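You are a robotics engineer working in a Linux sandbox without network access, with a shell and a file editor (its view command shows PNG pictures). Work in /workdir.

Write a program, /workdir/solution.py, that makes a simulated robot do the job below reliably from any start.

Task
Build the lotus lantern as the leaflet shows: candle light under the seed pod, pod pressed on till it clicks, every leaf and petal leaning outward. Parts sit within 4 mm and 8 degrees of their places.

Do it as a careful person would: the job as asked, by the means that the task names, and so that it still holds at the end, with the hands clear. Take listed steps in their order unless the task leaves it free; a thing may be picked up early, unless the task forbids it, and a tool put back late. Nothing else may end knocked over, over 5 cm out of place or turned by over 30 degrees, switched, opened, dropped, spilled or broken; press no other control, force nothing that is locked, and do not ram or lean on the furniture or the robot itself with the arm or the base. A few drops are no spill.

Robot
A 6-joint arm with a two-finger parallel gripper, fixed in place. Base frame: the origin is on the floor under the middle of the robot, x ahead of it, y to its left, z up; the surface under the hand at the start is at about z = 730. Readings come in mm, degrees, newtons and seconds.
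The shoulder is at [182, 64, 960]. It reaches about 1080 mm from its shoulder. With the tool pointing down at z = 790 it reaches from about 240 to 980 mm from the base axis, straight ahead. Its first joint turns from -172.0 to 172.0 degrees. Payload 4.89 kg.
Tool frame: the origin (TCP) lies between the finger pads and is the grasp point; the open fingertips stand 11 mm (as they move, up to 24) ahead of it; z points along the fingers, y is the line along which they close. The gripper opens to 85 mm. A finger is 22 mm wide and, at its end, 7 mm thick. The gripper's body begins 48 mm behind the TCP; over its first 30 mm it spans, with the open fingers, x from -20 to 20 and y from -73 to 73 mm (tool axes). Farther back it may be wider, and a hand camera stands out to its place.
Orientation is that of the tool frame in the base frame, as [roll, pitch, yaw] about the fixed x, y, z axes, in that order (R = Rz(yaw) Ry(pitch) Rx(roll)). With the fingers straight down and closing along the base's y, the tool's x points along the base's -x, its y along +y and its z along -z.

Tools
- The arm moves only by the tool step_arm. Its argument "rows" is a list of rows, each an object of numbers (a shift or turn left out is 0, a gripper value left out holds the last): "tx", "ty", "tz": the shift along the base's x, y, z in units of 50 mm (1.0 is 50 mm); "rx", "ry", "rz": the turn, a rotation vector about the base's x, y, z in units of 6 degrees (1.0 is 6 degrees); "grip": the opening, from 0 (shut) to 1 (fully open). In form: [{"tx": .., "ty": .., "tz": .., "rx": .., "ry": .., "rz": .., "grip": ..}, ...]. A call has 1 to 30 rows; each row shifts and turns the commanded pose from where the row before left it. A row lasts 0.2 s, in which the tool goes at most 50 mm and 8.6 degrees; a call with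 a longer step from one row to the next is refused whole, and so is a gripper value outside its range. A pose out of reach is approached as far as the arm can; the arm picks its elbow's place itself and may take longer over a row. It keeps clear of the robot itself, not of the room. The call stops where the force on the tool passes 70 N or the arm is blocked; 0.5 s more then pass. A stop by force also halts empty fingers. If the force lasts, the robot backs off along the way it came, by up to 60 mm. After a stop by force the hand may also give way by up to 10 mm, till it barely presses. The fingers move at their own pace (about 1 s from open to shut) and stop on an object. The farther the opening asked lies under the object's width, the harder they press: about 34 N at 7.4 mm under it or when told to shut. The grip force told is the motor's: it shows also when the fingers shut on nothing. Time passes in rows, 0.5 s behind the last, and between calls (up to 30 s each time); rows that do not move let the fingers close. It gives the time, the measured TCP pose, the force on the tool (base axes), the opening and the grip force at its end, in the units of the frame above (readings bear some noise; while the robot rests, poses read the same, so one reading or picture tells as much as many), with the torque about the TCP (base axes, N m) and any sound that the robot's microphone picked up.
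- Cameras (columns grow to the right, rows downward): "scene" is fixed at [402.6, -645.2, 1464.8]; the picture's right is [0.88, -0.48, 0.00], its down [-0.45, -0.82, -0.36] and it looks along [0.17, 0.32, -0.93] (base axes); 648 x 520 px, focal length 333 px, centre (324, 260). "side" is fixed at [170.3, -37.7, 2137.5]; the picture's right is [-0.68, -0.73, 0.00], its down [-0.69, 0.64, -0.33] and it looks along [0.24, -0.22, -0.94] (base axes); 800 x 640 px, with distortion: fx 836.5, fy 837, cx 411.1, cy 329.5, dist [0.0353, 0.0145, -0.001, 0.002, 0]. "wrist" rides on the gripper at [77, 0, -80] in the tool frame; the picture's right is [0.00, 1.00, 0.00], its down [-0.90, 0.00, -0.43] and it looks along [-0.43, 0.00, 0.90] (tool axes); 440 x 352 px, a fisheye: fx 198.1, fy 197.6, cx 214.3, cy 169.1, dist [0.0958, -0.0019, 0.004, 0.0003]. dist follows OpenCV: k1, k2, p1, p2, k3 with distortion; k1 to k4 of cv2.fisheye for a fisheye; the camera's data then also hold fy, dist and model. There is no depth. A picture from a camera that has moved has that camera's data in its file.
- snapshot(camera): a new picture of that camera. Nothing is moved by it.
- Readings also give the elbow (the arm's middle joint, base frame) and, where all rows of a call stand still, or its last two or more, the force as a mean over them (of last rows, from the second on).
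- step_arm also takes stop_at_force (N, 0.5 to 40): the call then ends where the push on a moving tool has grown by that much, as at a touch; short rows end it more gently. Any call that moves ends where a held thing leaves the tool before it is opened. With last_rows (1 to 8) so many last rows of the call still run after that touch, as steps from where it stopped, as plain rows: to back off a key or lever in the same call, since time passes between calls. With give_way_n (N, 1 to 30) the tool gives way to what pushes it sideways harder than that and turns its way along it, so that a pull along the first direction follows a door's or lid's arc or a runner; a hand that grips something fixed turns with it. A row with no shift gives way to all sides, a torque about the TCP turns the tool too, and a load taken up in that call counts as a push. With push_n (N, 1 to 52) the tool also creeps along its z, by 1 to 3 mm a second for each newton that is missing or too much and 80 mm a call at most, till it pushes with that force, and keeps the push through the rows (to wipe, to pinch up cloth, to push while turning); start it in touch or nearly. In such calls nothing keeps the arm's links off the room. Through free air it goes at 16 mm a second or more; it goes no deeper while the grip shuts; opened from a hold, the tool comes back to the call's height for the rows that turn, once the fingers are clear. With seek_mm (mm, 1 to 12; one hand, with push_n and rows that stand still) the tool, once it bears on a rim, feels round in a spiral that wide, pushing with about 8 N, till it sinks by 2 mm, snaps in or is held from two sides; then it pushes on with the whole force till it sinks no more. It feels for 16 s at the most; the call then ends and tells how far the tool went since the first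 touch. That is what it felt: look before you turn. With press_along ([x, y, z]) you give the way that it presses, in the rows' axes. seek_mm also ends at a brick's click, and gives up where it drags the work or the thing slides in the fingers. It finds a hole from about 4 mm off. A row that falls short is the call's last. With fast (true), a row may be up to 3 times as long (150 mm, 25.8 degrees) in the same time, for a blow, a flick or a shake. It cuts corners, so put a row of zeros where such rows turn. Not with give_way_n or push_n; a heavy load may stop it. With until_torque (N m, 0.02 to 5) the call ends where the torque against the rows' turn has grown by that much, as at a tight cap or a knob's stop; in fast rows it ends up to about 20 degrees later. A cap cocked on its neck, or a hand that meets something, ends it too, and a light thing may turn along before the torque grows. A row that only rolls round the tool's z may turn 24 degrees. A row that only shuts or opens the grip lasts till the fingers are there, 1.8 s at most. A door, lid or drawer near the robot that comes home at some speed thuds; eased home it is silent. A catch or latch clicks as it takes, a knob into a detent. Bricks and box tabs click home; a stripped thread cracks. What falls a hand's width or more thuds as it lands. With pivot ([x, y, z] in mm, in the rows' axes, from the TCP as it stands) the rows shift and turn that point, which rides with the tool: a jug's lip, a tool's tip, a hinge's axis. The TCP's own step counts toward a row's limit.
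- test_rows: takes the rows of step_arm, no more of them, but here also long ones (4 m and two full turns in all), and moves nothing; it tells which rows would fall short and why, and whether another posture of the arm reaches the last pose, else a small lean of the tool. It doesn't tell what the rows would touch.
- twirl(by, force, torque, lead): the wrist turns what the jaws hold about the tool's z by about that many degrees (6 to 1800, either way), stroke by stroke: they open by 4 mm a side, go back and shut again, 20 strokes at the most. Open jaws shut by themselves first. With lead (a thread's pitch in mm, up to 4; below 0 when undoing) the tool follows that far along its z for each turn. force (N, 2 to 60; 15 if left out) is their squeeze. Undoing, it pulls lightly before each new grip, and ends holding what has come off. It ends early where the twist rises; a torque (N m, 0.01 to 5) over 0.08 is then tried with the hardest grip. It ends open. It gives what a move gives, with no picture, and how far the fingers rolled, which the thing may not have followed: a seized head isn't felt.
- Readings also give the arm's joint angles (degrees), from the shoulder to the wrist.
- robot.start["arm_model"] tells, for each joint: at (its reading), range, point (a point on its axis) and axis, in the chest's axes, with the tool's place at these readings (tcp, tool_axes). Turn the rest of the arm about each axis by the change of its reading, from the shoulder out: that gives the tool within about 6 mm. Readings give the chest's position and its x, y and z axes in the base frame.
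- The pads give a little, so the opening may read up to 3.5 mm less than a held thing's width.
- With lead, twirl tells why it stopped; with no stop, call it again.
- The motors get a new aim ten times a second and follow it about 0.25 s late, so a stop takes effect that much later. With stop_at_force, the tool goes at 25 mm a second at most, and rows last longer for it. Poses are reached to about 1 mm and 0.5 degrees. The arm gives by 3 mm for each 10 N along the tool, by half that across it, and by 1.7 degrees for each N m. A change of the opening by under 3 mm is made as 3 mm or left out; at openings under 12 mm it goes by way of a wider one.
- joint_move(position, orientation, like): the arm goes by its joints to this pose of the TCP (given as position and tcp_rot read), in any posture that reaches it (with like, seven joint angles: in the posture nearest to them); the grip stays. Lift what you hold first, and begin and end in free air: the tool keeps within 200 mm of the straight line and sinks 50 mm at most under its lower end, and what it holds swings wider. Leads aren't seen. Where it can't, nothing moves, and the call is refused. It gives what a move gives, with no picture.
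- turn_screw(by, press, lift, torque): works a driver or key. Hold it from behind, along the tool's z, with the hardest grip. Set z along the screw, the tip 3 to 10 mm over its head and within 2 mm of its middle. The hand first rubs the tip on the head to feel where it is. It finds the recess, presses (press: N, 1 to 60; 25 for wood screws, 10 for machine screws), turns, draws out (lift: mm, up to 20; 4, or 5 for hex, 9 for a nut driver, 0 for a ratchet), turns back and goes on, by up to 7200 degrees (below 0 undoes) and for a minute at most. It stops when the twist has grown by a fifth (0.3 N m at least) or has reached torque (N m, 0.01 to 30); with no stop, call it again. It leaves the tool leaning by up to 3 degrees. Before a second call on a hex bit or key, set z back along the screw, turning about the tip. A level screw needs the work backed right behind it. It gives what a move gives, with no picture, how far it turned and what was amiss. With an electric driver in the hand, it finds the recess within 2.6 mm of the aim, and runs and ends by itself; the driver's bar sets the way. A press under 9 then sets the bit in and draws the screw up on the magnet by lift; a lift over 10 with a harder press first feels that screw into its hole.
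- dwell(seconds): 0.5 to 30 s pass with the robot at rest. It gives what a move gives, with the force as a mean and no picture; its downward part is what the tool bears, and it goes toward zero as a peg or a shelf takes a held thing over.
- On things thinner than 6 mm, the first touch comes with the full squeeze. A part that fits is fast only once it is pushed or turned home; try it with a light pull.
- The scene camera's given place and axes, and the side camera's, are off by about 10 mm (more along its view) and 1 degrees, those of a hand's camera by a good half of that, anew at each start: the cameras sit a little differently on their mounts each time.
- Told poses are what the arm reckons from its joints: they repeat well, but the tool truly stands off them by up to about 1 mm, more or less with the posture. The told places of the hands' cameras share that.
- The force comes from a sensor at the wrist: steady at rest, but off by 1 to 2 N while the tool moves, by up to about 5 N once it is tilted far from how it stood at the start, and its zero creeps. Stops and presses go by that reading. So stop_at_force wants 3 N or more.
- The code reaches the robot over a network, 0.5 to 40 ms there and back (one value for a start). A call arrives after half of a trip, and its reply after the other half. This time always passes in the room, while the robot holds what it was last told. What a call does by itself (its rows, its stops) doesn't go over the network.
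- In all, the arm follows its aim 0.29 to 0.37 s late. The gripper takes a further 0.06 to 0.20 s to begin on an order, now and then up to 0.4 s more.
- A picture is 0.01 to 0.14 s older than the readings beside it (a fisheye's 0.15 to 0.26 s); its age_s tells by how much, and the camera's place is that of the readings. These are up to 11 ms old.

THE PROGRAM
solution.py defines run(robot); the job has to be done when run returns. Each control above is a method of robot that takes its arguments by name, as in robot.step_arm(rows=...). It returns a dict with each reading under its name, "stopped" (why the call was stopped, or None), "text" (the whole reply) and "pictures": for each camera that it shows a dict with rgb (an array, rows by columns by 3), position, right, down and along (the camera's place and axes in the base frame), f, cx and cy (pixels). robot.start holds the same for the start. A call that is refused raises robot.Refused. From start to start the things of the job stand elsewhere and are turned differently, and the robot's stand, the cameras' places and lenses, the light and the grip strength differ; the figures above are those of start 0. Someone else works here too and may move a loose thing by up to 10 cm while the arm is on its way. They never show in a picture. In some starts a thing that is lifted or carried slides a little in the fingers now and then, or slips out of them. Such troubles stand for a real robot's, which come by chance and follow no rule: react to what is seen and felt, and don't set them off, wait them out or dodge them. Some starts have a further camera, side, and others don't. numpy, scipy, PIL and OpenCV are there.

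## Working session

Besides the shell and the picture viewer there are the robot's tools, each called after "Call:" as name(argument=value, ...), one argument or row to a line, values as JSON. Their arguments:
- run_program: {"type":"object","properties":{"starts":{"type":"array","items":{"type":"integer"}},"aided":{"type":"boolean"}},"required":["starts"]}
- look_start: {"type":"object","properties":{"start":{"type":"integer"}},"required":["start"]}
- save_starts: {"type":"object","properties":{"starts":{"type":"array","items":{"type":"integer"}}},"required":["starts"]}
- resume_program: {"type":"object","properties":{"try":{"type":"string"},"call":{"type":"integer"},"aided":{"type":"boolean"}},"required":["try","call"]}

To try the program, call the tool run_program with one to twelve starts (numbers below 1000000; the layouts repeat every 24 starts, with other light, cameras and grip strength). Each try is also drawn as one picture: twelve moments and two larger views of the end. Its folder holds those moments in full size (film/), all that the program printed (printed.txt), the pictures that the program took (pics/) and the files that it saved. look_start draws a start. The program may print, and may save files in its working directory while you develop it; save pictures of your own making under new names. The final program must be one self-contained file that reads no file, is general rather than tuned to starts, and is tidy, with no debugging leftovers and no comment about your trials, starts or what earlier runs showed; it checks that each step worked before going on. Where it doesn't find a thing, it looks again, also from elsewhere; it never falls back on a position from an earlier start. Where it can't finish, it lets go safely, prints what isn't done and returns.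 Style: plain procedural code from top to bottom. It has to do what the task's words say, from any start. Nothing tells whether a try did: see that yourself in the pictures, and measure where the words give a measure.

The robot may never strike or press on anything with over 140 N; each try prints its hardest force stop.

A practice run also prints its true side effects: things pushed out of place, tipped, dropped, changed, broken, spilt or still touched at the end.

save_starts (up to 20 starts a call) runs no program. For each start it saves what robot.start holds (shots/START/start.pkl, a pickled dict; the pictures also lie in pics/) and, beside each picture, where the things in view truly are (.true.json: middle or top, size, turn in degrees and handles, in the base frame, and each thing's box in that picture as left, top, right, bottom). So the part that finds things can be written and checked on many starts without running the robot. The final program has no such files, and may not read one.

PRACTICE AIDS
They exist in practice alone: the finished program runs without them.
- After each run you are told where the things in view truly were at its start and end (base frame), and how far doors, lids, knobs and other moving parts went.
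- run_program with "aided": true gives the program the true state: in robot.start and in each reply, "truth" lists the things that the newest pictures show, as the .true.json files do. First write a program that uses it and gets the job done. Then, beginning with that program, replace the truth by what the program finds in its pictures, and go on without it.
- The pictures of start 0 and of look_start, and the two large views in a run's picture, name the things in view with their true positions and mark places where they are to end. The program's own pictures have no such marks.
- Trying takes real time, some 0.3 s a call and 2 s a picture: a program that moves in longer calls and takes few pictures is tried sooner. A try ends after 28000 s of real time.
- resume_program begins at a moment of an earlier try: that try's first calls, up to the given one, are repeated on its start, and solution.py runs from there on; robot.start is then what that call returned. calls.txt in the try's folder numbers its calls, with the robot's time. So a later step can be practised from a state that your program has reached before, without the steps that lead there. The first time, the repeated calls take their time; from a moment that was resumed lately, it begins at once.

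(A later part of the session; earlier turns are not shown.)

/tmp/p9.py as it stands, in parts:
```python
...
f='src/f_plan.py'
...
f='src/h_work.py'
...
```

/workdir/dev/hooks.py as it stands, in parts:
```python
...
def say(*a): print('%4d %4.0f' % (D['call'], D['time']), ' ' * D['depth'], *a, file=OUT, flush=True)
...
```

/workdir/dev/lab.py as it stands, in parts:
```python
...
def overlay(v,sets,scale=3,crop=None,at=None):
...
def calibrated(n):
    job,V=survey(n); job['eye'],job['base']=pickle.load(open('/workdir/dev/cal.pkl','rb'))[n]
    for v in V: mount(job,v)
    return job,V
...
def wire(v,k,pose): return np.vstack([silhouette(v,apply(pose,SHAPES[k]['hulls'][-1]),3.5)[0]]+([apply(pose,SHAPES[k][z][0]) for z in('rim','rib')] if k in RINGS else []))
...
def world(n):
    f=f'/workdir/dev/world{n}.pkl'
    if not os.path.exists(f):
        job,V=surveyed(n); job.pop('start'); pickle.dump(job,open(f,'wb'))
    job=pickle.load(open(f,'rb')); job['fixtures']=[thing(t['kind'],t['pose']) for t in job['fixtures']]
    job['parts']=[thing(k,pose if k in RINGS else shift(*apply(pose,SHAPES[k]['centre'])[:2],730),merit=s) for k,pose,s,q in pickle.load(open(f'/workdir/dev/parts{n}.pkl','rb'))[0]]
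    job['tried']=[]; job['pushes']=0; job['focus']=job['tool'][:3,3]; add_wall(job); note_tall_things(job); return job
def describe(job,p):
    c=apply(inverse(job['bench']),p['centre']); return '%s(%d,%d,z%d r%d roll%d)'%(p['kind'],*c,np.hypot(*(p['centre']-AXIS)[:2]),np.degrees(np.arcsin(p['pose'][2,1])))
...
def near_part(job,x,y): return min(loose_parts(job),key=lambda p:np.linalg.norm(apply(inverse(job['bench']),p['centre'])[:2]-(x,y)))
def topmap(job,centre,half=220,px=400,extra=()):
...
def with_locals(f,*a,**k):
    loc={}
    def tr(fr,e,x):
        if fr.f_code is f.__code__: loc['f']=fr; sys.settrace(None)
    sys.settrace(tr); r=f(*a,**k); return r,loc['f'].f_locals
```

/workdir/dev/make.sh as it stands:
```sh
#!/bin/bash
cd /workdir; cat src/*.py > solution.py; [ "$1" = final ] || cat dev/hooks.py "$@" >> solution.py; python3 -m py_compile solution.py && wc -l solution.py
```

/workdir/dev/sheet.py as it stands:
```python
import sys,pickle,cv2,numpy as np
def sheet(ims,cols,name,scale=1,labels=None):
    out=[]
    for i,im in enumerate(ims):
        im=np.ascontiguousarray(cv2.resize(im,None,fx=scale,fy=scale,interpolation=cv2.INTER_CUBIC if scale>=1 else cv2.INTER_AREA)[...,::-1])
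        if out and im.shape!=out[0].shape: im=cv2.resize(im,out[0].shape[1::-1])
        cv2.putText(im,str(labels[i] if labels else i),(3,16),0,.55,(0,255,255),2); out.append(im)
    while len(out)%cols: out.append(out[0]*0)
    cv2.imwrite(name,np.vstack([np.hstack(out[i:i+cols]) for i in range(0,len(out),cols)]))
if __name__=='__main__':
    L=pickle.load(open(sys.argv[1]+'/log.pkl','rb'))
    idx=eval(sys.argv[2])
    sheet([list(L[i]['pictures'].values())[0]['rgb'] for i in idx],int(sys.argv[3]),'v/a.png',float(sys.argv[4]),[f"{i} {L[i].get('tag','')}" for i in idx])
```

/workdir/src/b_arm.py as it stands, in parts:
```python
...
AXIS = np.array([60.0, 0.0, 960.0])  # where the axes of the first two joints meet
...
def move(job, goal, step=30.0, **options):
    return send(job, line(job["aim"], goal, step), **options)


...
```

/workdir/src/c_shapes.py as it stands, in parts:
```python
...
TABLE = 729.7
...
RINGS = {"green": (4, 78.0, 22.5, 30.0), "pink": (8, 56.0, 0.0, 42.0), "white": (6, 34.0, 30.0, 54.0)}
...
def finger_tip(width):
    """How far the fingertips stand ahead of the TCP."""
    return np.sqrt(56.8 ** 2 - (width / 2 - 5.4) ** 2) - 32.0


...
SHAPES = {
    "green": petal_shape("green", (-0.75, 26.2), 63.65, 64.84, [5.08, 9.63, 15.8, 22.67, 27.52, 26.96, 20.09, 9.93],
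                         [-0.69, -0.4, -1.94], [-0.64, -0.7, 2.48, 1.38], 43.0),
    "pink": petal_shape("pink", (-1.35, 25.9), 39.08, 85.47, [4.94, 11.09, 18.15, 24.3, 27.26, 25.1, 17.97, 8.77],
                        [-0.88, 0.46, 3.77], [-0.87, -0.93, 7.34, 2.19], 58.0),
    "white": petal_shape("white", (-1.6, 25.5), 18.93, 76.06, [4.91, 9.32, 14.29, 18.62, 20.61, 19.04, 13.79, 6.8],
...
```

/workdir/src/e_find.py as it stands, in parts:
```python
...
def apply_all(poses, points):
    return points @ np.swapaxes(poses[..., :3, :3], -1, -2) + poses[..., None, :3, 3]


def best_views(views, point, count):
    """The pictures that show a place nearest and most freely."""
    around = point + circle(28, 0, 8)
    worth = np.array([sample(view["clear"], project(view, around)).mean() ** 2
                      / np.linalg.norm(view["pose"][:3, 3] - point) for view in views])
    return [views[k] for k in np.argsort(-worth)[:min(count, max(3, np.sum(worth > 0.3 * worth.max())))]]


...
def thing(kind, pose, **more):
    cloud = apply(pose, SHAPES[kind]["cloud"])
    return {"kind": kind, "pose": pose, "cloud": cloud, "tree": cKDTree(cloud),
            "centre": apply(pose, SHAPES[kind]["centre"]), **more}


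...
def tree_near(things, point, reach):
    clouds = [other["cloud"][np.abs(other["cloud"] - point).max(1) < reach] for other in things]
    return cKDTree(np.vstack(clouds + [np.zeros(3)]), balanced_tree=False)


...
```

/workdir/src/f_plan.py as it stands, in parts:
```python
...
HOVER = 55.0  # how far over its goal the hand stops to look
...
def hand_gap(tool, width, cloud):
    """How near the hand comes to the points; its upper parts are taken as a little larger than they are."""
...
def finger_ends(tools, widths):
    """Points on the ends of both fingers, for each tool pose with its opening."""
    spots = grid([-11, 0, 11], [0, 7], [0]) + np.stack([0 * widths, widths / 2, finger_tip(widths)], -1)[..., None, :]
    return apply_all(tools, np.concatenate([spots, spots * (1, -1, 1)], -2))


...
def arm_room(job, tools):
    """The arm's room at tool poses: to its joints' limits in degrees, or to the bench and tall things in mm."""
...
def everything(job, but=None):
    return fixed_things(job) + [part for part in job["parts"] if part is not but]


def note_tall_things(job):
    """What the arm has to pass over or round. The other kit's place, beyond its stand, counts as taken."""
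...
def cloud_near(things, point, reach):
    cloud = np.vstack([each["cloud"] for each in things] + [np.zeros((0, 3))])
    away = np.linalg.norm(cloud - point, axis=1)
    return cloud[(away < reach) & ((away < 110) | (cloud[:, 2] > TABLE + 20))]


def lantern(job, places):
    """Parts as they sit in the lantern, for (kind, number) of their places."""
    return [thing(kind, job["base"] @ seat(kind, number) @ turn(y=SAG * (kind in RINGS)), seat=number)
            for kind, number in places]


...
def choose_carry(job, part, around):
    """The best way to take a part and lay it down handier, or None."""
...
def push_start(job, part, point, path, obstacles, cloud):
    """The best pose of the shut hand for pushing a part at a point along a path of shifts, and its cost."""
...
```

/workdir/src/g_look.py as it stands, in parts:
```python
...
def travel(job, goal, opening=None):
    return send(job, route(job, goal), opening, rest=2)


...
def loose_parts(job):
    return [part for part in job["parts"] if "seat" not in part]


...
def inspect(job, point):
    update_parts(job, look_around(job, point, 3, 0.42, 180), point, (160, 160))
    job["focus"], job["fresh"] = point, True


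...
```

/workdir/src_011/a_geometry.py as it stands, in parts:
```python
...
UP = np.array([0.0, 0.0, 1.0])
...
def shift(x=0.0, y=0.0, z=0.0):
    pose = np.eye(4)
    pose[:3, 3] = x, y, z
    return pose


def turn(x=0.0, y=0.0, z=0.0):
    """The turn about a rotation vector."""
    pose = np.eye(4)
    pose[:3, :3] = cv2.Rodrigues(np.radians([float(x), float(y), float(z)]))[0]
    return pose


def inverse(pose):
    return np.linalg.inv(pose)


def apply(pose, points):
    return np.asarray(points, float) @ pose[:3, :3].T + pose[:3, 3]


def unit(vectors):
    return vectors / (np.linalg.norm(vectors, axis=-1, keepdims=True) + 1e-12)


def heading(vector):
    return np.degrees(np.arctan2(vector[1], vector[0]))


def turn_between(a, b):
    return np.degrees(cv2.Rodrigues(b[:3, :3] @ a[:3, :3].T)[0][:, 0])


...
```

```bash
cd /workdir && cat > dev/t45.py <<'EOF'
from lab import *
ims=[];lab_=[]
for n,x,y in eval(sys.argv[1]):
    job=world(n); p=near_part(job,x,y); ims.append(topmap(job,p['centre'],150,450)); lab_.append('%d %s'%(n,describe(job,p)))
    _,V=calibrated(n); v=best_views(V,p['centre'],1)[0]; ims.append(overlay(v,[(wire(v,p['kind'],p['pose'])[::3],(0,0,255))],2,(450,450))); lab_.append('')
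sheet(ims,4,'v/a.png',1,lab_)
EOF
cd /workdir && python3 dev/t45.py "[(6,48,-112),(16,35,-137),(17,40,-120),(19,40,-120)]"
```

```text
(no output)
```

View /workdir/v/a.png

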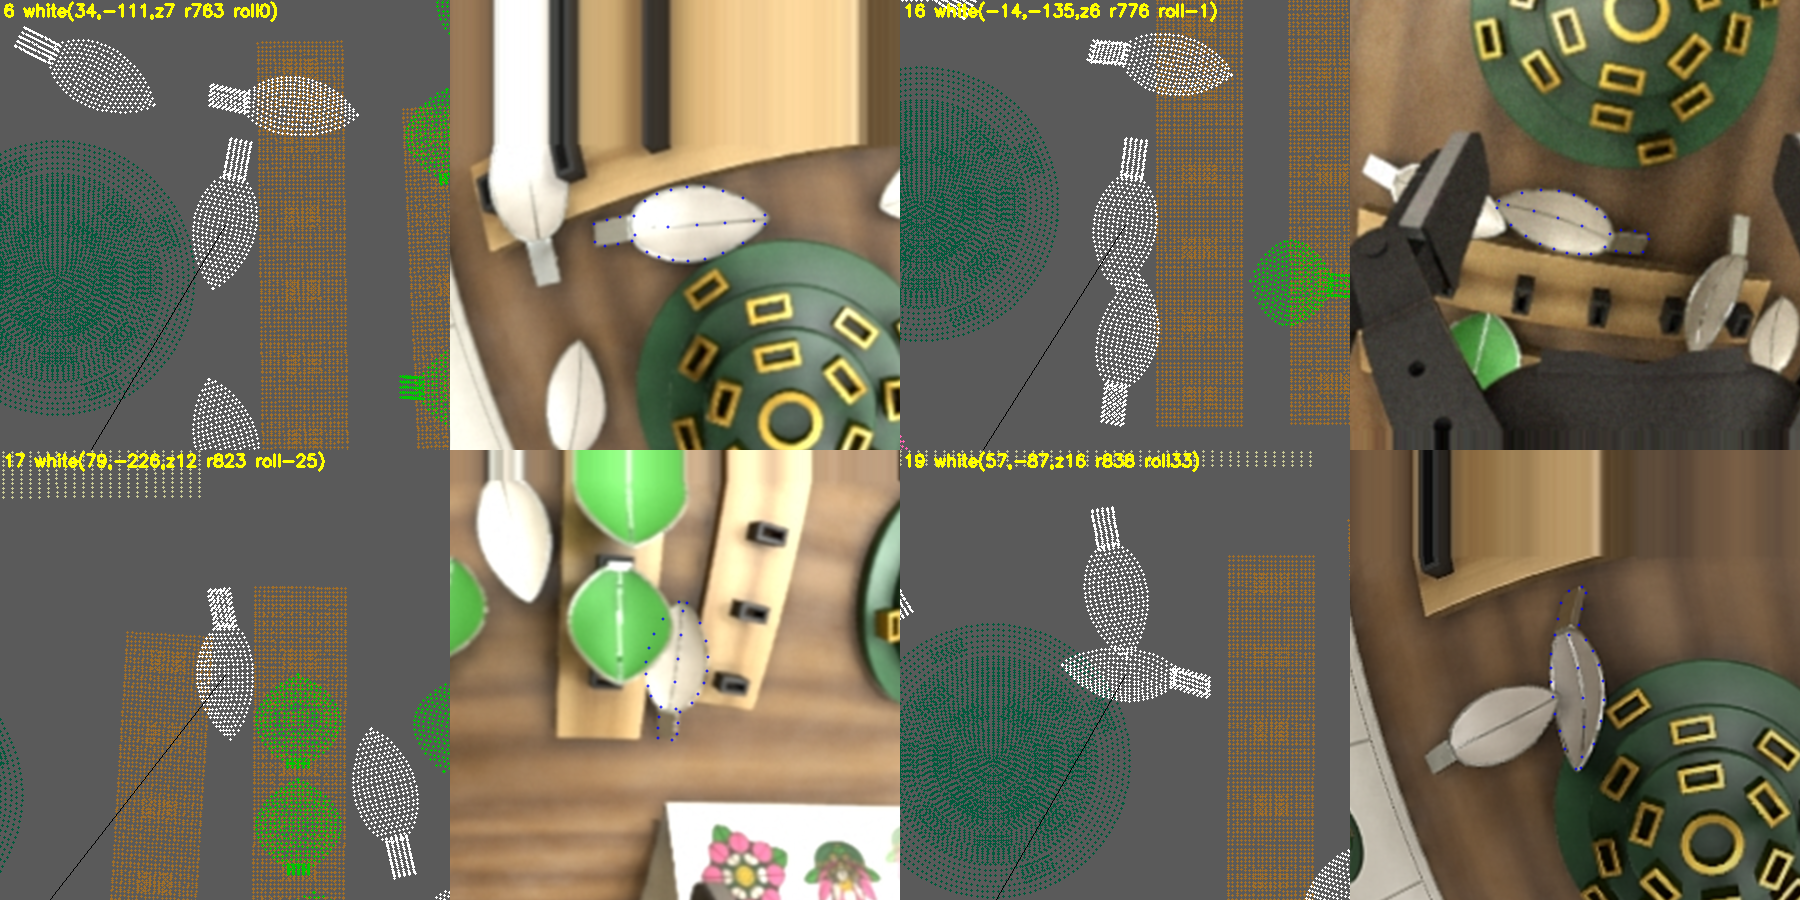

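```bash
cd /workdir && cat > dev/e8.py <<'EOF'


def build(job):
    chance = np.random.default_rng(int(job['base'][0, 3] * 10))
    done = 0
    for it in range(30):
        cands = [p for p in loose_parts(job) if p['kind'] in RINGS and p['pose'][2, :3] @ SHAPES[p['kind']]['rest'][2, :3] > .99 and np.linalg.norm(p['centre'] - AXIS) < 900 and p['cloud'][:, 2].min() < TABLE + 3]
        kind = ['white', 'pink', 'green'][it % 3]
        cands = [p for p in cands if p['kind'] == kind]
        if not cands: continue
        c = cands[chance.integers(len(cands))]['centre']
        inspect(job, c)
        part = min(loose_parts(job), key=lambda p: np.linalg.norm(p['centre'] - c))
        obs = tree_near(everything(job, part), c, 200); cloud = cloud_near(everything(job, part), c, 260)
        rib = apply(part['pose'], SHAPES[kind]['rib'][0]); point = rib[4]
        axis = unit((rib[-1] - rib[0]) * (1, 1, 0))
        found = None
        for ang in list(chance.permutation([90, -90])) + list(chance.permutation([45, -45, 135, -135, 0, 180])) if done % 2 == 0 else chance.permutation([45, -45, 135, -135, 0, 180]):
            way = apply(turn(z=ang), axis)
            if all(obs.query(part['cloud'] + s * way)[0].min() > 2 for s in (10, 20, 30, 36)):
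                for spin in chance.permutation([0, 90, 180, 270]):
                    tool = shift(*point) @ turn(z=heading(axis) + spin) @ turn(x=180) @ shift(z=-finger_tip(0))
                    if all(arm_room(job, shift(*s * way) @ tool) > 5 and hand_gap(shift(*s * way) @ tool, 0., cloud) > 3 for s in (0, 15, 30)): found = tool; break
            if found is not None: break
        if found is None: continue
        want = [1.5, 3.0][(done // 3) % 2]
        travel(job, shift(z=HOVER) @ tool, 0); move(job, shift(z=12) @ tool, 14, rest=3)
        zero = job['force']; log = []
        for h in np.arange(9, -6, -1.0):
            move(job, shift(z=h) @ tool, rest=2); f = job['force'] - zero; log.append('%.0f:%.1f' % (h, f[2]))
            if f[2] > 1: break
        h += (f[2] - want) / 3.3
        move(job, shift(z=h) @ tool, rest=2); log.append('= %.1f' % (job['force'] - zero)[2])
        for s in (10, 20, 30):
            move(job, shift(*s * way + h * UP) @ tool, 4, rest=2); f = job['force'] - zero; log.append('| %.1f %.1f' % (f @ way, f[2]))
        move(job, shift(z=HOVER) @ job['aim'], 10, rest=2)
        inspect(job, c + 15 * way)
        new = min([p for p in loose_parts(job) if p['kind'] == kind], key=lambda p: np.linalg.norm(p['centre'] - c - 15 * way))
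        d = apply(new['pose'], SHAPES[kind]['rib'][0][4]) - point
        say('DRAG', kind, 'ang', ang, 'spin', spin, 'want', want, 'z %.1f' % (point[2] - TABLE), ' '.join(log), '-> along %.1f side %.1f' % (d @ way, d @ np.cross(UP, way)), turn_between(part['pose'], new['pose']))
        done += 1
        if done >= 6: break
    return True
EOF
dev/make.sh dev/e8.py
```

```text
2075 solution.py
```

Call:
run_program(
  starts=[1,6,15],
  aided=true,
)

```text
start 1: the program ran to its end; ended at 285 s after 210 calls; force stops 0; side effects: none; picture: runs/014_start1/film.png
truly, at the start (base frame, mm): green leaf middle [798.0, 511.0, 732.0], turned -14.0 degrees; green leaf middle [710.0, 673.0, 739.0], turned -20.0 degrees; green leaf middle [433.0, 356.0, 732.0], turned 176.0 degrees; green leaf middle [559.0, 298.0, 732.0], turned -172.0 degrees; pink petal middle [115.0, 488.0, 787.0], turned 90.0 degrees; pink petal middle [149.0, 695.0, 744.0], turned -63.0 degrees; pink petal middle [115.0, 632.0, 787.0], turned 90.0 degrees; pink petal middle [23.0, 768.0, 734.0], turned 6.0 degrees; pink petal middle [243.0, 506.0, 736.0], turned -107.0 degrees; pink petal middle [216.0, 318.0, 734.0], turned -60.0 degrees; pink petal middle [219.0, 635.0, 744.0], turned 177.0 degrees; pink petal middle [242.0, 708.0, 736.0], turned -95.0 degrees; white petal middle [368.0, 417.0, 736.0], turned -104.0 degrees; white petal middle [265.0, 379.0, 736.0], turned -160.0 degrees; white petal middle [731.0, 614.0, 737.0], turned 79.0 degrees; white petal middle [588.0, 476.0, 748.0], turned -16.0 degrees
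truly, at the end (base frame, mm): green leaf middle [798.0, 511.0, 732.0], turned -14.0 degrees; green leaf middle [710.0, 673.0, 739.0], turned -20.0 degrees; green leaf middle [433.0, 356.0, 732.0], turned 176.0 degrees; green leaf middle [559.0, 298.0, 732.0], turned -172.0 degrees; pink petal middle [115.0, 488.0, 787.0], turned 90.0 degrees; pink petal middle [149.0, 695.0, 744.0], turned -63.0 degrees; pink petal middle [115.0, 632.0, 787.0], turned 90.0 degrees; pink petal middle [23.0, 768.0, 734.0], turned 6.0 degrees; pink petal middle [243.0, 506.0, 736.0], turned -107.0 degrees; pink petal middle [216.0, 318.0, 734.0], turned -60.0 degrees; pink petal middle [219.0, 635.0, 744.0], turned 177.0 degrees; pink petal middle [242.0, 708.0, 736.0], turned -95.0 degrees; white petal middle [367.0, 417.0, 736.0], turned -104.0 degrees; white petal middle [265.0, 379.0, 736.0], turned -160.0 degrees; white petal middle [731.0, 614.0, 737.0], turned 79.0 degrees; white petal middle [588.0, 476.0, 748.0], turned -16.0 degrees
The lantern is built.

start 6: the program ran to its end; ended at 317 s after 204 calls; force stops 0; side effects: none; picture: runs/014_start6/film.png
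truly, at the start (base frame, mm): green leaf middle [676.0, -676.0, 733.0], turned -166.0 degrees; green leaf middle [870.0, -562.0, 732.0], turned 173.0 degrees; green leaf middle [607.0, -547.0, 751.0], turned -89.0 degrees; green leaf middle [775.0, -541.0, 768.0], turned 3.0 degrees; pink petal middle [430.0, -42.0, 734.0], turned 47.0 degrees; pink petal middle [660.0, -15.0, 787.0], turned 0.0 degrees; pink petal middle [764.0, -141.0, 739.0], turned -21.0 degrees; pink petal middle [804.0, -15.0, 787.0], turned 0.0 degrees; pink petal middle [421.0, -230.0, 734.0], turned 154.0 degrees; pink petal middle [581.0, 26.0, 739.0], turned 120.0 degrees; pink petal middle [894.0, 25.0, 734.0], turned -147.0 degrees; pink petal middle [517.0, -347.0, 734.0], turned -137.0 degrees; white petal middle [564.0, -394.0, 736.0], turned 15.0 degrees; white petal middle [622.0, -647.0, 737.0], turned -38.0 degrees; white petal middle [818.0, -300.0, 736.0], turned -117.0 degrees; white petal middle [722.0, -393.0, 736.0], turned 170.0 degrees
truly, at the end (base frame, mm): green leaf middle [676.0, -676.0, 733.0], turned -166.0 degrees; green leaf middle [870.0, -562.0, 732.0], turned 173.0 degrees; green leaf middle [607.0, -547.0, 751.0], turned -89.0 degrees; green leaf middle [775.0, -541.0, 768.0], turned 3.0 degrees; pink petal middle [430.0, -43.0, 734.0], turned 48.0 degrees; pink petal middle [660.0, -15.0, 787.0], turned 0.0 degrees; pink petal middle [764.0, -141.0, 739.0], turned -21.0 degrees; pink petal middle [804.0, -15.0, 787.0], turned 0.0 degrees; pink petal middle [421.0, -230.0, 734.0], turned 154.0 degrees; pink petal middle [581.0, 26.0, 739.0], turned 120.0 degrees; pink petal middle [893.0, 29.0, 734.0], turned -146.0 degrees; pink petal middle [517.0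, -347.0, 734.0], turned -137.0 degrees; white petal middle [565.0, -394.0, 736.0], turned 14.0 degrees; white petal middle [622.0, -647.0, 737.0], turned -38.0 degrees; white petal middle [814.0, -283.0, 736.0], turned -118.0 degrees; white petal middle [722.0, -393.0, 736.0], turned 170.0 degrees
The lantern is built.

start 15: the program ran to its end; ended at 318 s after 213 calls; force stops 0; side effects: none; picture: runs/014_start15/film.png
truly, at the start (base frame, mm): green leaf middle [418.0, -497.0, 732.0], turned -86.0 degrees; green leaf middle [772.0, -682.0, 732.0], turned 136.0 degrees; green leaf middle [637.0, -545.0, 747.0], turned 145.0 degrees; green leaf middle [749.0, -555.0, 768.0], turned 0.0 degrees; pink petal middle [384.0, -145.0, 734.0], turned 27.0 degrees; pink petal middle [566.0, -13.0, 740.0], turned 12.0 degrees; pink petal middle [690.0, -121.0, 756.0], turned -21.0 degrees; pink petal middle [713.0, 38.0, 734.0], turned 145.0 degrees; pink petal middle [867.0, -1.0, 734.0], turned 3.0 degrees; pink petal middle [597.0, -164.0, 742.0], turned 24.0 degrees; pink petal middle [436.0, -387.0, 734.0], turned -149.0 degrees; pink petal middle [764.0, -223.0, 734.0], turned -137.0 degrees; white petal middle [405.0, -241.0, 736.0], turned 160.0 degrees; white petal middle [451.0, -475.0, 736.0], turned 108.0 degrees; white petal middle [562.0, -621.0, 741.0], turned 95.0 degrees; white petal middle [715.0, -433.0, 747.0], turned -163.0 degrees
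truly, at the end (base frame, mm): green leaf middle [403.0, -481.0, 732.0], turned -88.0 degrees; green leaf middle [772.0, -682.0, 732.0], turned 136.0 degrees; green leaf middle [637.0, -545.0, 747.0], turned 145.0 degrees; green leaf middle [749.0, -555.0, 768.0], turned 0.0 degrees; pink petal middle [384.0, -145.0, 734.0], turned 27.0 degrees; pink petal middle [566.0, -13.0, 740.0], turned 12.0 degrees; pink petal middle [690.0, -121.0, 756.0], turned -21.0 degrees; pink petal middle [720.0, 43.0, 734.0], turned 145.0 degrees; pink petal middle [867.0, -1.0, 734.0], turned 3.0 degrees; pink petal middle [597.0, -164.0, 742.0], turned 24.0 degrees; pink petal middle [436.0, -387.0, 734.0], turned -149.0 degrees; pink petal middle [764.0, -223.0, 734.0], turned -137.0 degrees; white petal middle [405.0, -241.0, 736.0], turned 160.0 degrees; white petal middle [451.0, -475.0, 736.0], turned 108.0 degrees; white petal middle [562.0, -621.0, 741.0], turned 95.0 degrees; white petal middle [715.0, -433.0, 747.0], turned -163.0 degrees
The lantern is built.
```

```bash
cd /workdir; cat runs/014_start*/out.txt | cut -c1-230
```

```text
  16   23  calibrate 0.82 [380.3 580.1 729.1]
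  40   50  calibrate 0.64 [380.3 580.1 729.1]
  40   50  parts 20 new [] gone [] doubted 0
  65   95  parts 20 new ['white(120,-77,z7 r806 t71) 1.70'] gone ['white(120,-56,z6 r795 t71)'] doubted 0
  65   95  DRAG white ang 135 spin 0 want 1.5 z 1.5 9:0.3 8:0.4 7:0.3 6:0.3 5:0.4 4:1.0 = 1.1 | -1.3 2.4 | -2.1 3.9 | -3.0 5.1 -> along 21.5 side 0.1 [-0.4 -0.2  3.2]
  96  133  DRAG green ang 45 spin 0 want 1.5 z 9.5 9:0.1 8:0.1 7:0.0 6:0.0 5:0.9 4:2.6 = 2.7 | -0.1 -0.4 | -0.1 -0.5 | -0.1 -0.4 -> along -0.0 side 0.1 [ 0.2 -0.2 -0.1]
 122  168  DRAG white ang -90 spin 270 want 1.5 z 2.4 9:-0.1 8:-0.1 7:-0.0 6:0.0 5:0.1 4:0.1 3:1.1 = 1.5 | -0.5 -0.4 | -0.2 -0.6 | -0.3 -0.4 -> along 0.2 side -0.3 [0.5 0.9 0.1]
 153  210  DRAG green ang -45 spin 180 want 3.0 z 9.8 9:0.2 8:0.2 7:0.3 6:0.3 5:0.5 4:1.6 = 1.8 | -0.5 -0.4 | -0.6 -0.2 | -0.3 -0.2 -> along -0.4 side 0.2 [ 0.2 -0.4 -0. ]
 179  247  DRAG white ang -90 spin 90 want 3.0 z 1.9 9:0.1 8:0.2 7:0.1 6:0.3 5:0.2 4:0.3 3:2.2 = 2.6 | -0.3 0.9 | -0.3 -0.4 | -0.1 -0.3 -> along 0.9 side -0.1 [ 0.  -0.2 -0.1]
 210  285  DRAG green ang 45 spin 0 want 3.0 z 9.8 9:-0.0 8:-0.2 7:0.0 6:0.1 5:-0.1 4:2.2 = 2.5 | -0.1 -0.1 | -0.4 -0.6 | -0.3 -0.3 -> along -0.1 side 0.1 [ 0.3 -0.5 -0. ]
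 210  285  END cpu14 mem270
  16   23  calibrate 0.68 [ 629.7 -279.7  729. ]
  40   51  calibrate 0.53 [ 629.7 -279.7  728.6]
  40   51  rack green rack moved 0.0 q0.41
  40   51  parts 19 new [] gone [] doubted 0
  46   72  parts 20 new ['pink(131,52,z8 r736 t58) 1.45'] gone [] doubted 0
  72  111  DRAG pink ang -90 spin 180 want 1.5 z 2.3 9:-0.1 8:-0.1 7:0.0 6:0.1 5:0.1 4:1.5 = 1.7 | -2.2 3.6 | -1.1 1.7 | -0.5 -0.3 -> along 4.3 side -1.2 [-0.2 -0.   0.9]
  96  148  DRAG green ang -45 spin 180 want 1.5 z 9.1 9:0.0 8:0.2 7:0.2 6:0.4 5:1.9 = 2.1 | -0.5 -0.1 | -0.3 -0.3 | -0.5 -0.3 -> along 0.3 side 0.1 [ 0.4 -0.4  0.3]
 134  205  DRAG green ang -90 spin 0 want 1.5 z 9.4 9:0.2 8:0.2 7:0.1 6:0.1 5:0.2 4:2.2 = 2.4 | -0.6 1.8 | -0.2 0.1 | -0.1 -0.2 -> along 0.4 side -1.0 [ 0.2  0.  -0.1]
 140  212  rack white rack moved 3.4 q0.75
 162  246  DRAG white ang -135 spin 270 want 3.0 z 8.2 9:0.0 8:0.2 7:0.1 6:0.1 5:0.2 4:0.2 3:0.0 2:1.8 = 2.2 | -0.8 1.0 | -0.5 -0.3 | -0.5 -0.1 -> along 6.2 side -1.6 [-0.8 -2.3 -0.4]
 187  282  DRAG pink ang -90 spin 0 want 3.0 z 2.4 9:-0.2 8:-0.0 7:0.0 6:0.2 5:0.0 4:2.4 = 2.5 | -1.4 2.1 | -1.3 2.1 | -0.6 1.1 -> along 5.1 side -1.7 [0.3 0.1 0.2]
 213  318  rack white rack moved 0.0 q0.32
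 213  318  parts 20 new ['green(-227,-210,z13 r598 t43) 1.57'] gone ['green(-212,-226,z13 r619 t43)'] doubted 0
 213  318  DRAG green ang -135 spin 90 want 3.0 z 9.4 9:-0.2 8:-0.1 7:0.1 6:0.0 5:0.1 4:0.2 3:2.2 = 2.5 | -2.0 3.4 | -2.7 4.5 | -2.5 5.0 -> along 21.5 side -2.3 [-0.1  0.3 -1.5]
 213  318  END cpu22 mem272
  16   23  calibrate 0.78 [ 680.6 -280.4  729.6]
  40   50  calibrate 0.58 [ 680.5 -280.3  729.7]
  40   50  parts 20 new [] gone [] doubted 0
  73  112  DRAG pink ang -90 spin 270 want 1.5 z 3.7 9:0.1 8:0.4 7:0.1 6:0.2 5:0.2 4:1.0 3:2.8 = 2.8 | -1.2 2.6 | -0.3 0.2 | -0.2 -0.4 -> along 0.8 side 0.1 [0.  0.2 0.1]
 101  157  DRAG white ang 0 spin 0 want 1.5 z 3.0 9:0.0 8:-0.1 7:-0.1 6:-0.1 5:0.1 4:-0.1 3:-0.2 2:1.5 = 1.8 | -0.6 0.1 | -0.4 0.1 | -0.1 0.1 -> along 0.4 side 0.1 [-0.   0.4 -1.2]
 126  197  DRAG pink ang -90 spin 180 want 1.5 z 3.7 9:0.1 8:0.1 7:0.1 6:0.3 5:0.2 4:1.7 = 2.1 | -1.9 3.4 | -0.7 2.6 | 0.2 0.1 -> along 4.0 side -1.0 [0.3 0.3 1.7]
 153  238  DRAG white ang 0 spin 180 want 3.0 z 2.5 9:-0.0 8:0.0 7:-0.1 6:0.1 5:0.2 4:0.2 3:1.0 2:2.5 = 2.7 | -1.2 2.0 | -0.2 0.1 | -0.5 0.2 -> along 1.4 side 0.2 [-0.3 -0.9 -0.1]
 178  275  DRAG pink ang -90 spin 180 want 3.0 z 2.7 9:-0.0 8:-0.1 7:-0.2 6:0.1 5:0.0 4:2.8 = 2.9 | -2.3 3.9 | -1.6 2.5 | -0.6 -0.2 -> along 1.1 side -1.3 [-0.7 -0.1  1.4]
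 184  284  rack white rack moved 0.0 q0.31
 204  317  parts 20 new ['white(130,-9,z7 r804 t71) 1.83'] gone ['white(134,-27,z7 r815 t71)'] doubted 0
 204  317  DRAG white ang -135 spin 270 want 3.0 z 2.8 9:0.1 8:-0.1 7:-0.1 6:0.3 5:0.2 4:0.6 3:2.1 = 2.4 | -2.2 3.6 | -2.6 4.2 | -1.9 3.7 -> along 18.2 side -1.8 [ 0.2  0.8 -0.7]
 204  317  END cpu17 mem270
```

```bash
cd /workdir && cat > dev/t46.py <<'EOF'
from lab import *
# successive pushes of one petal, its neighbours cleared away
ims=[];L=[]
for n,x,y in eval(sys.argv[1]):
    job=world(n); p=near_part(job,x,y); job['load']=None
    job['parts']=[q for q in job['parts'] if q is p or (q['kind'] in RINGS and np.linalg.norm(q['centre']-p['centre'])>170)]+lantern(job,[('candle',0),('pod',0)]); note_tall_things(job); c0=p['centre']
    for it in range(4):
        around=everything(job,p); pl=choose_carry(job,p,around)
        if pl and pl['cost']<7+.7*it: print(n,'carry %.1f'%pl['cost']); ims.append(topmap(job,c0,130,300,[(finger_ends(pl['tool'],np.array(pl['opening'])),(0,0,255))])); L.append('%d carry'%n); break
        r,l=with_locals(choose_push,job,p,around,-1.5)
        print(n,describe(job,p),'carry',pl and round(pl['cost'],1),'present %.1f'%l['troubles'][-1],' '.join('%s n%d %.1f'%(apply(inverse(p['pose']),l['courses'][k][0])[1:].round().astype(int),len(l['courses'][k][1]),l['troubles'][k]) for k in np.argsort(l['troubles'][:-1])[:8]),'->',r and len(r['path']))
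        ims.append(topmap(job,c0,130,300,[(np.vstack([finger_ends(shift(*s)@r['tool'],np.array(0.)) for s in r['path'][[0,-1]]]),(0,0,255)),(apply(r['end'],SHAPES[p['kind']]['rim'][0]),(255,0,0))] if r else [])); L.append('%d.%d'%(n,it))
        if not r: break
        job['parts']=[q for q in job['parts'] if q is not p]; p=thing(p['kind'],r['end']); job['parts'].append(p); job['tried'].append(r['tool'])
sheet(ims,4,'v/a.png',1,L)
EOF
python3 dev/t46.py "[(6,48,-112),(16,-14,-137)]"
```

```text
6 white(34,-111,z7 r763 roll0) carry None present 13.3 [-2 96] n5 2.1 [7 6] n3 2.8 [7 6] n5 2.8 [ 7 16] n3 2.9 [7 6] n8 2.9 [ 7 16] n5 3.0 [-2 96] n5 3.1 [ 7 16] n3 3.5 -> 5
6 white(54,-115,z7 r782 roll0) carry None present 2.1 [ 6 92] n3 1.7 [16 76] n3 1.7 [20 51] n3 1.8 [20 51] n3 1.9 [20 63] n3 2.0 [ 6 92] n5 2.1 [ 7 16] n5 2.1 [7 6] n8 2.2 -> 5
6 white(64,-111,z7 r789 roll0) carry None present 1.6 [ 7 16] n13 0.6 [ 7 16] n13 0.6 [7 6] n13 1.1 [7 6] n13 1.2 [14 33] n3 1.2 [7 6] n8 1.7 [ 7 16] n3 1.7 [ 7 16] n5 1.7 -> 3
6 white(53,-113,z7 r781 roll0) carry None present 2.2 [ 7 16] n5 1.9 [ 7 16] n3 2.0 [7 6] n13 2.1 [ 6 92] n3 2.3 [-2 96] n3 2.4 [7 6] n3 2.5 [7 6] n3 2.5 [7 6] n13 2.5 -> 3
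16 white(-14,-135,z6 r776 roll-1) carry None present 1.7 [ 7 16] n8 0.4 [14 33] n3 0.5 [7 6] n8 1.0 [-2  0] n13 1.1 [ 6 92] n8 1.1 [20 63] n3 1.2 [ 7 16] n8 1.2 [ 7 16] n5 1.2 -> 13
16 carry 3.9
```

View /workdir/v/a.png

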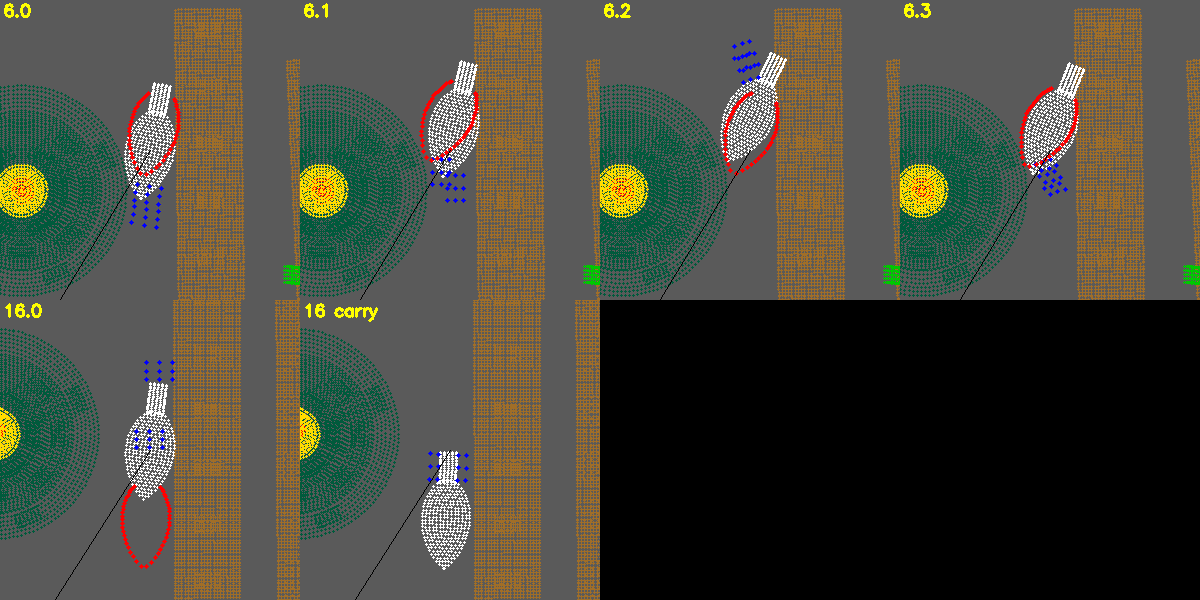

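```bash
cd /workdir && cat > dev/t47.py <<'EOF'
from lab import *
for n,x,y in eval(sys.argv[1]):
    job=world(n); p=near_part(job,x,y); job['load']=None
    job['parts']=[q for q in job['parts'] if q is p or (q['kind'] in RINGS and np.linalg.norm(q['centre']-p['centre'])>170)]+lantern(job,[('candle',0),('pod',0)]); note_tall_things(job); c0=p['centre']
    around=everything(job,p); t=time.time(); r,l=with_locals(choose_push,job,p,around,-1.5); print('t',time.time()-t,len(l['courses']))
    for k,(point,course,risk) in enumerate(l['courses']):
        path=apply_all(course,point[None])[:,0]-point; t=time.time(); cost,tool=push_start(job,p,point,path,l['obstacles'],l['cloud']); t1=time.time()-t
        if tool is None: continue
        q=thing(p['kind'],l['ends'][k]); t=time.time(); pl=choose_carry(job,q,around)
        print(apply(inverse(p['pose']),point)[1:].round(),'n',len(course),'risk %.1f'%risk,'way',(path[-1]@job['bench'][:3,:2]).round(),'turn %.0f'%turn_between(np.eye(4),course[-1])[2],'trouble %.1f'%l['troubles'][k],'start %.1f'%cost,'exact',pl and '%.1f w%d'%(pl['cost'],pl['width']),'t %.2f %.2f'%(t1,time.time()-t))
EOF
python3 dev/t47.py "[(6,48,-112)]"
```

```text
t 0.45895862579345703 45
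[-14.  33.] n 3 risk 0.7 way [-9. -4.] turn 4 trouble 6.6 start 0.5 exact None t 0.18 0.10
[-7.  6.] n 3 risk 0.0 way [ -0. -10.] turn -10 trouble 5.3 start 0.9 exact None t 0.13 0.13
[-7.  6.] n 3 risk 0.7 way [ -0. -10.] turn -10 trouble 4.8 start 0.9 exact None t 0.13 0.13
[-1. -0.] n 3 risk 0.7 way [-8. -5.] turn -5 trouble 14.0 start 1.4 exact None t 0.15 0.11
[-1. -0.] n 3 risk 1.3 way [-6. -8.] turn -9 trouble 5.2 start 1.4 exact None t 0.13 0.10
[-2. 96.] n 3 risk 0.0 way [10. -0.] turn -2 trouble 3.6 start 0.5 exact None t 0.15 0.16
[-2. 96.] n 5 risk 0.0 way [20. -2.] turn -2 trouble 2.1 start 0.5 exact None t 0.20 0.21
[-2. 96.] n 3 risk 0.7 way [6. 6.] turn -6 trouble 5.8 start 0.4 exact None t 0.15 0.12
```

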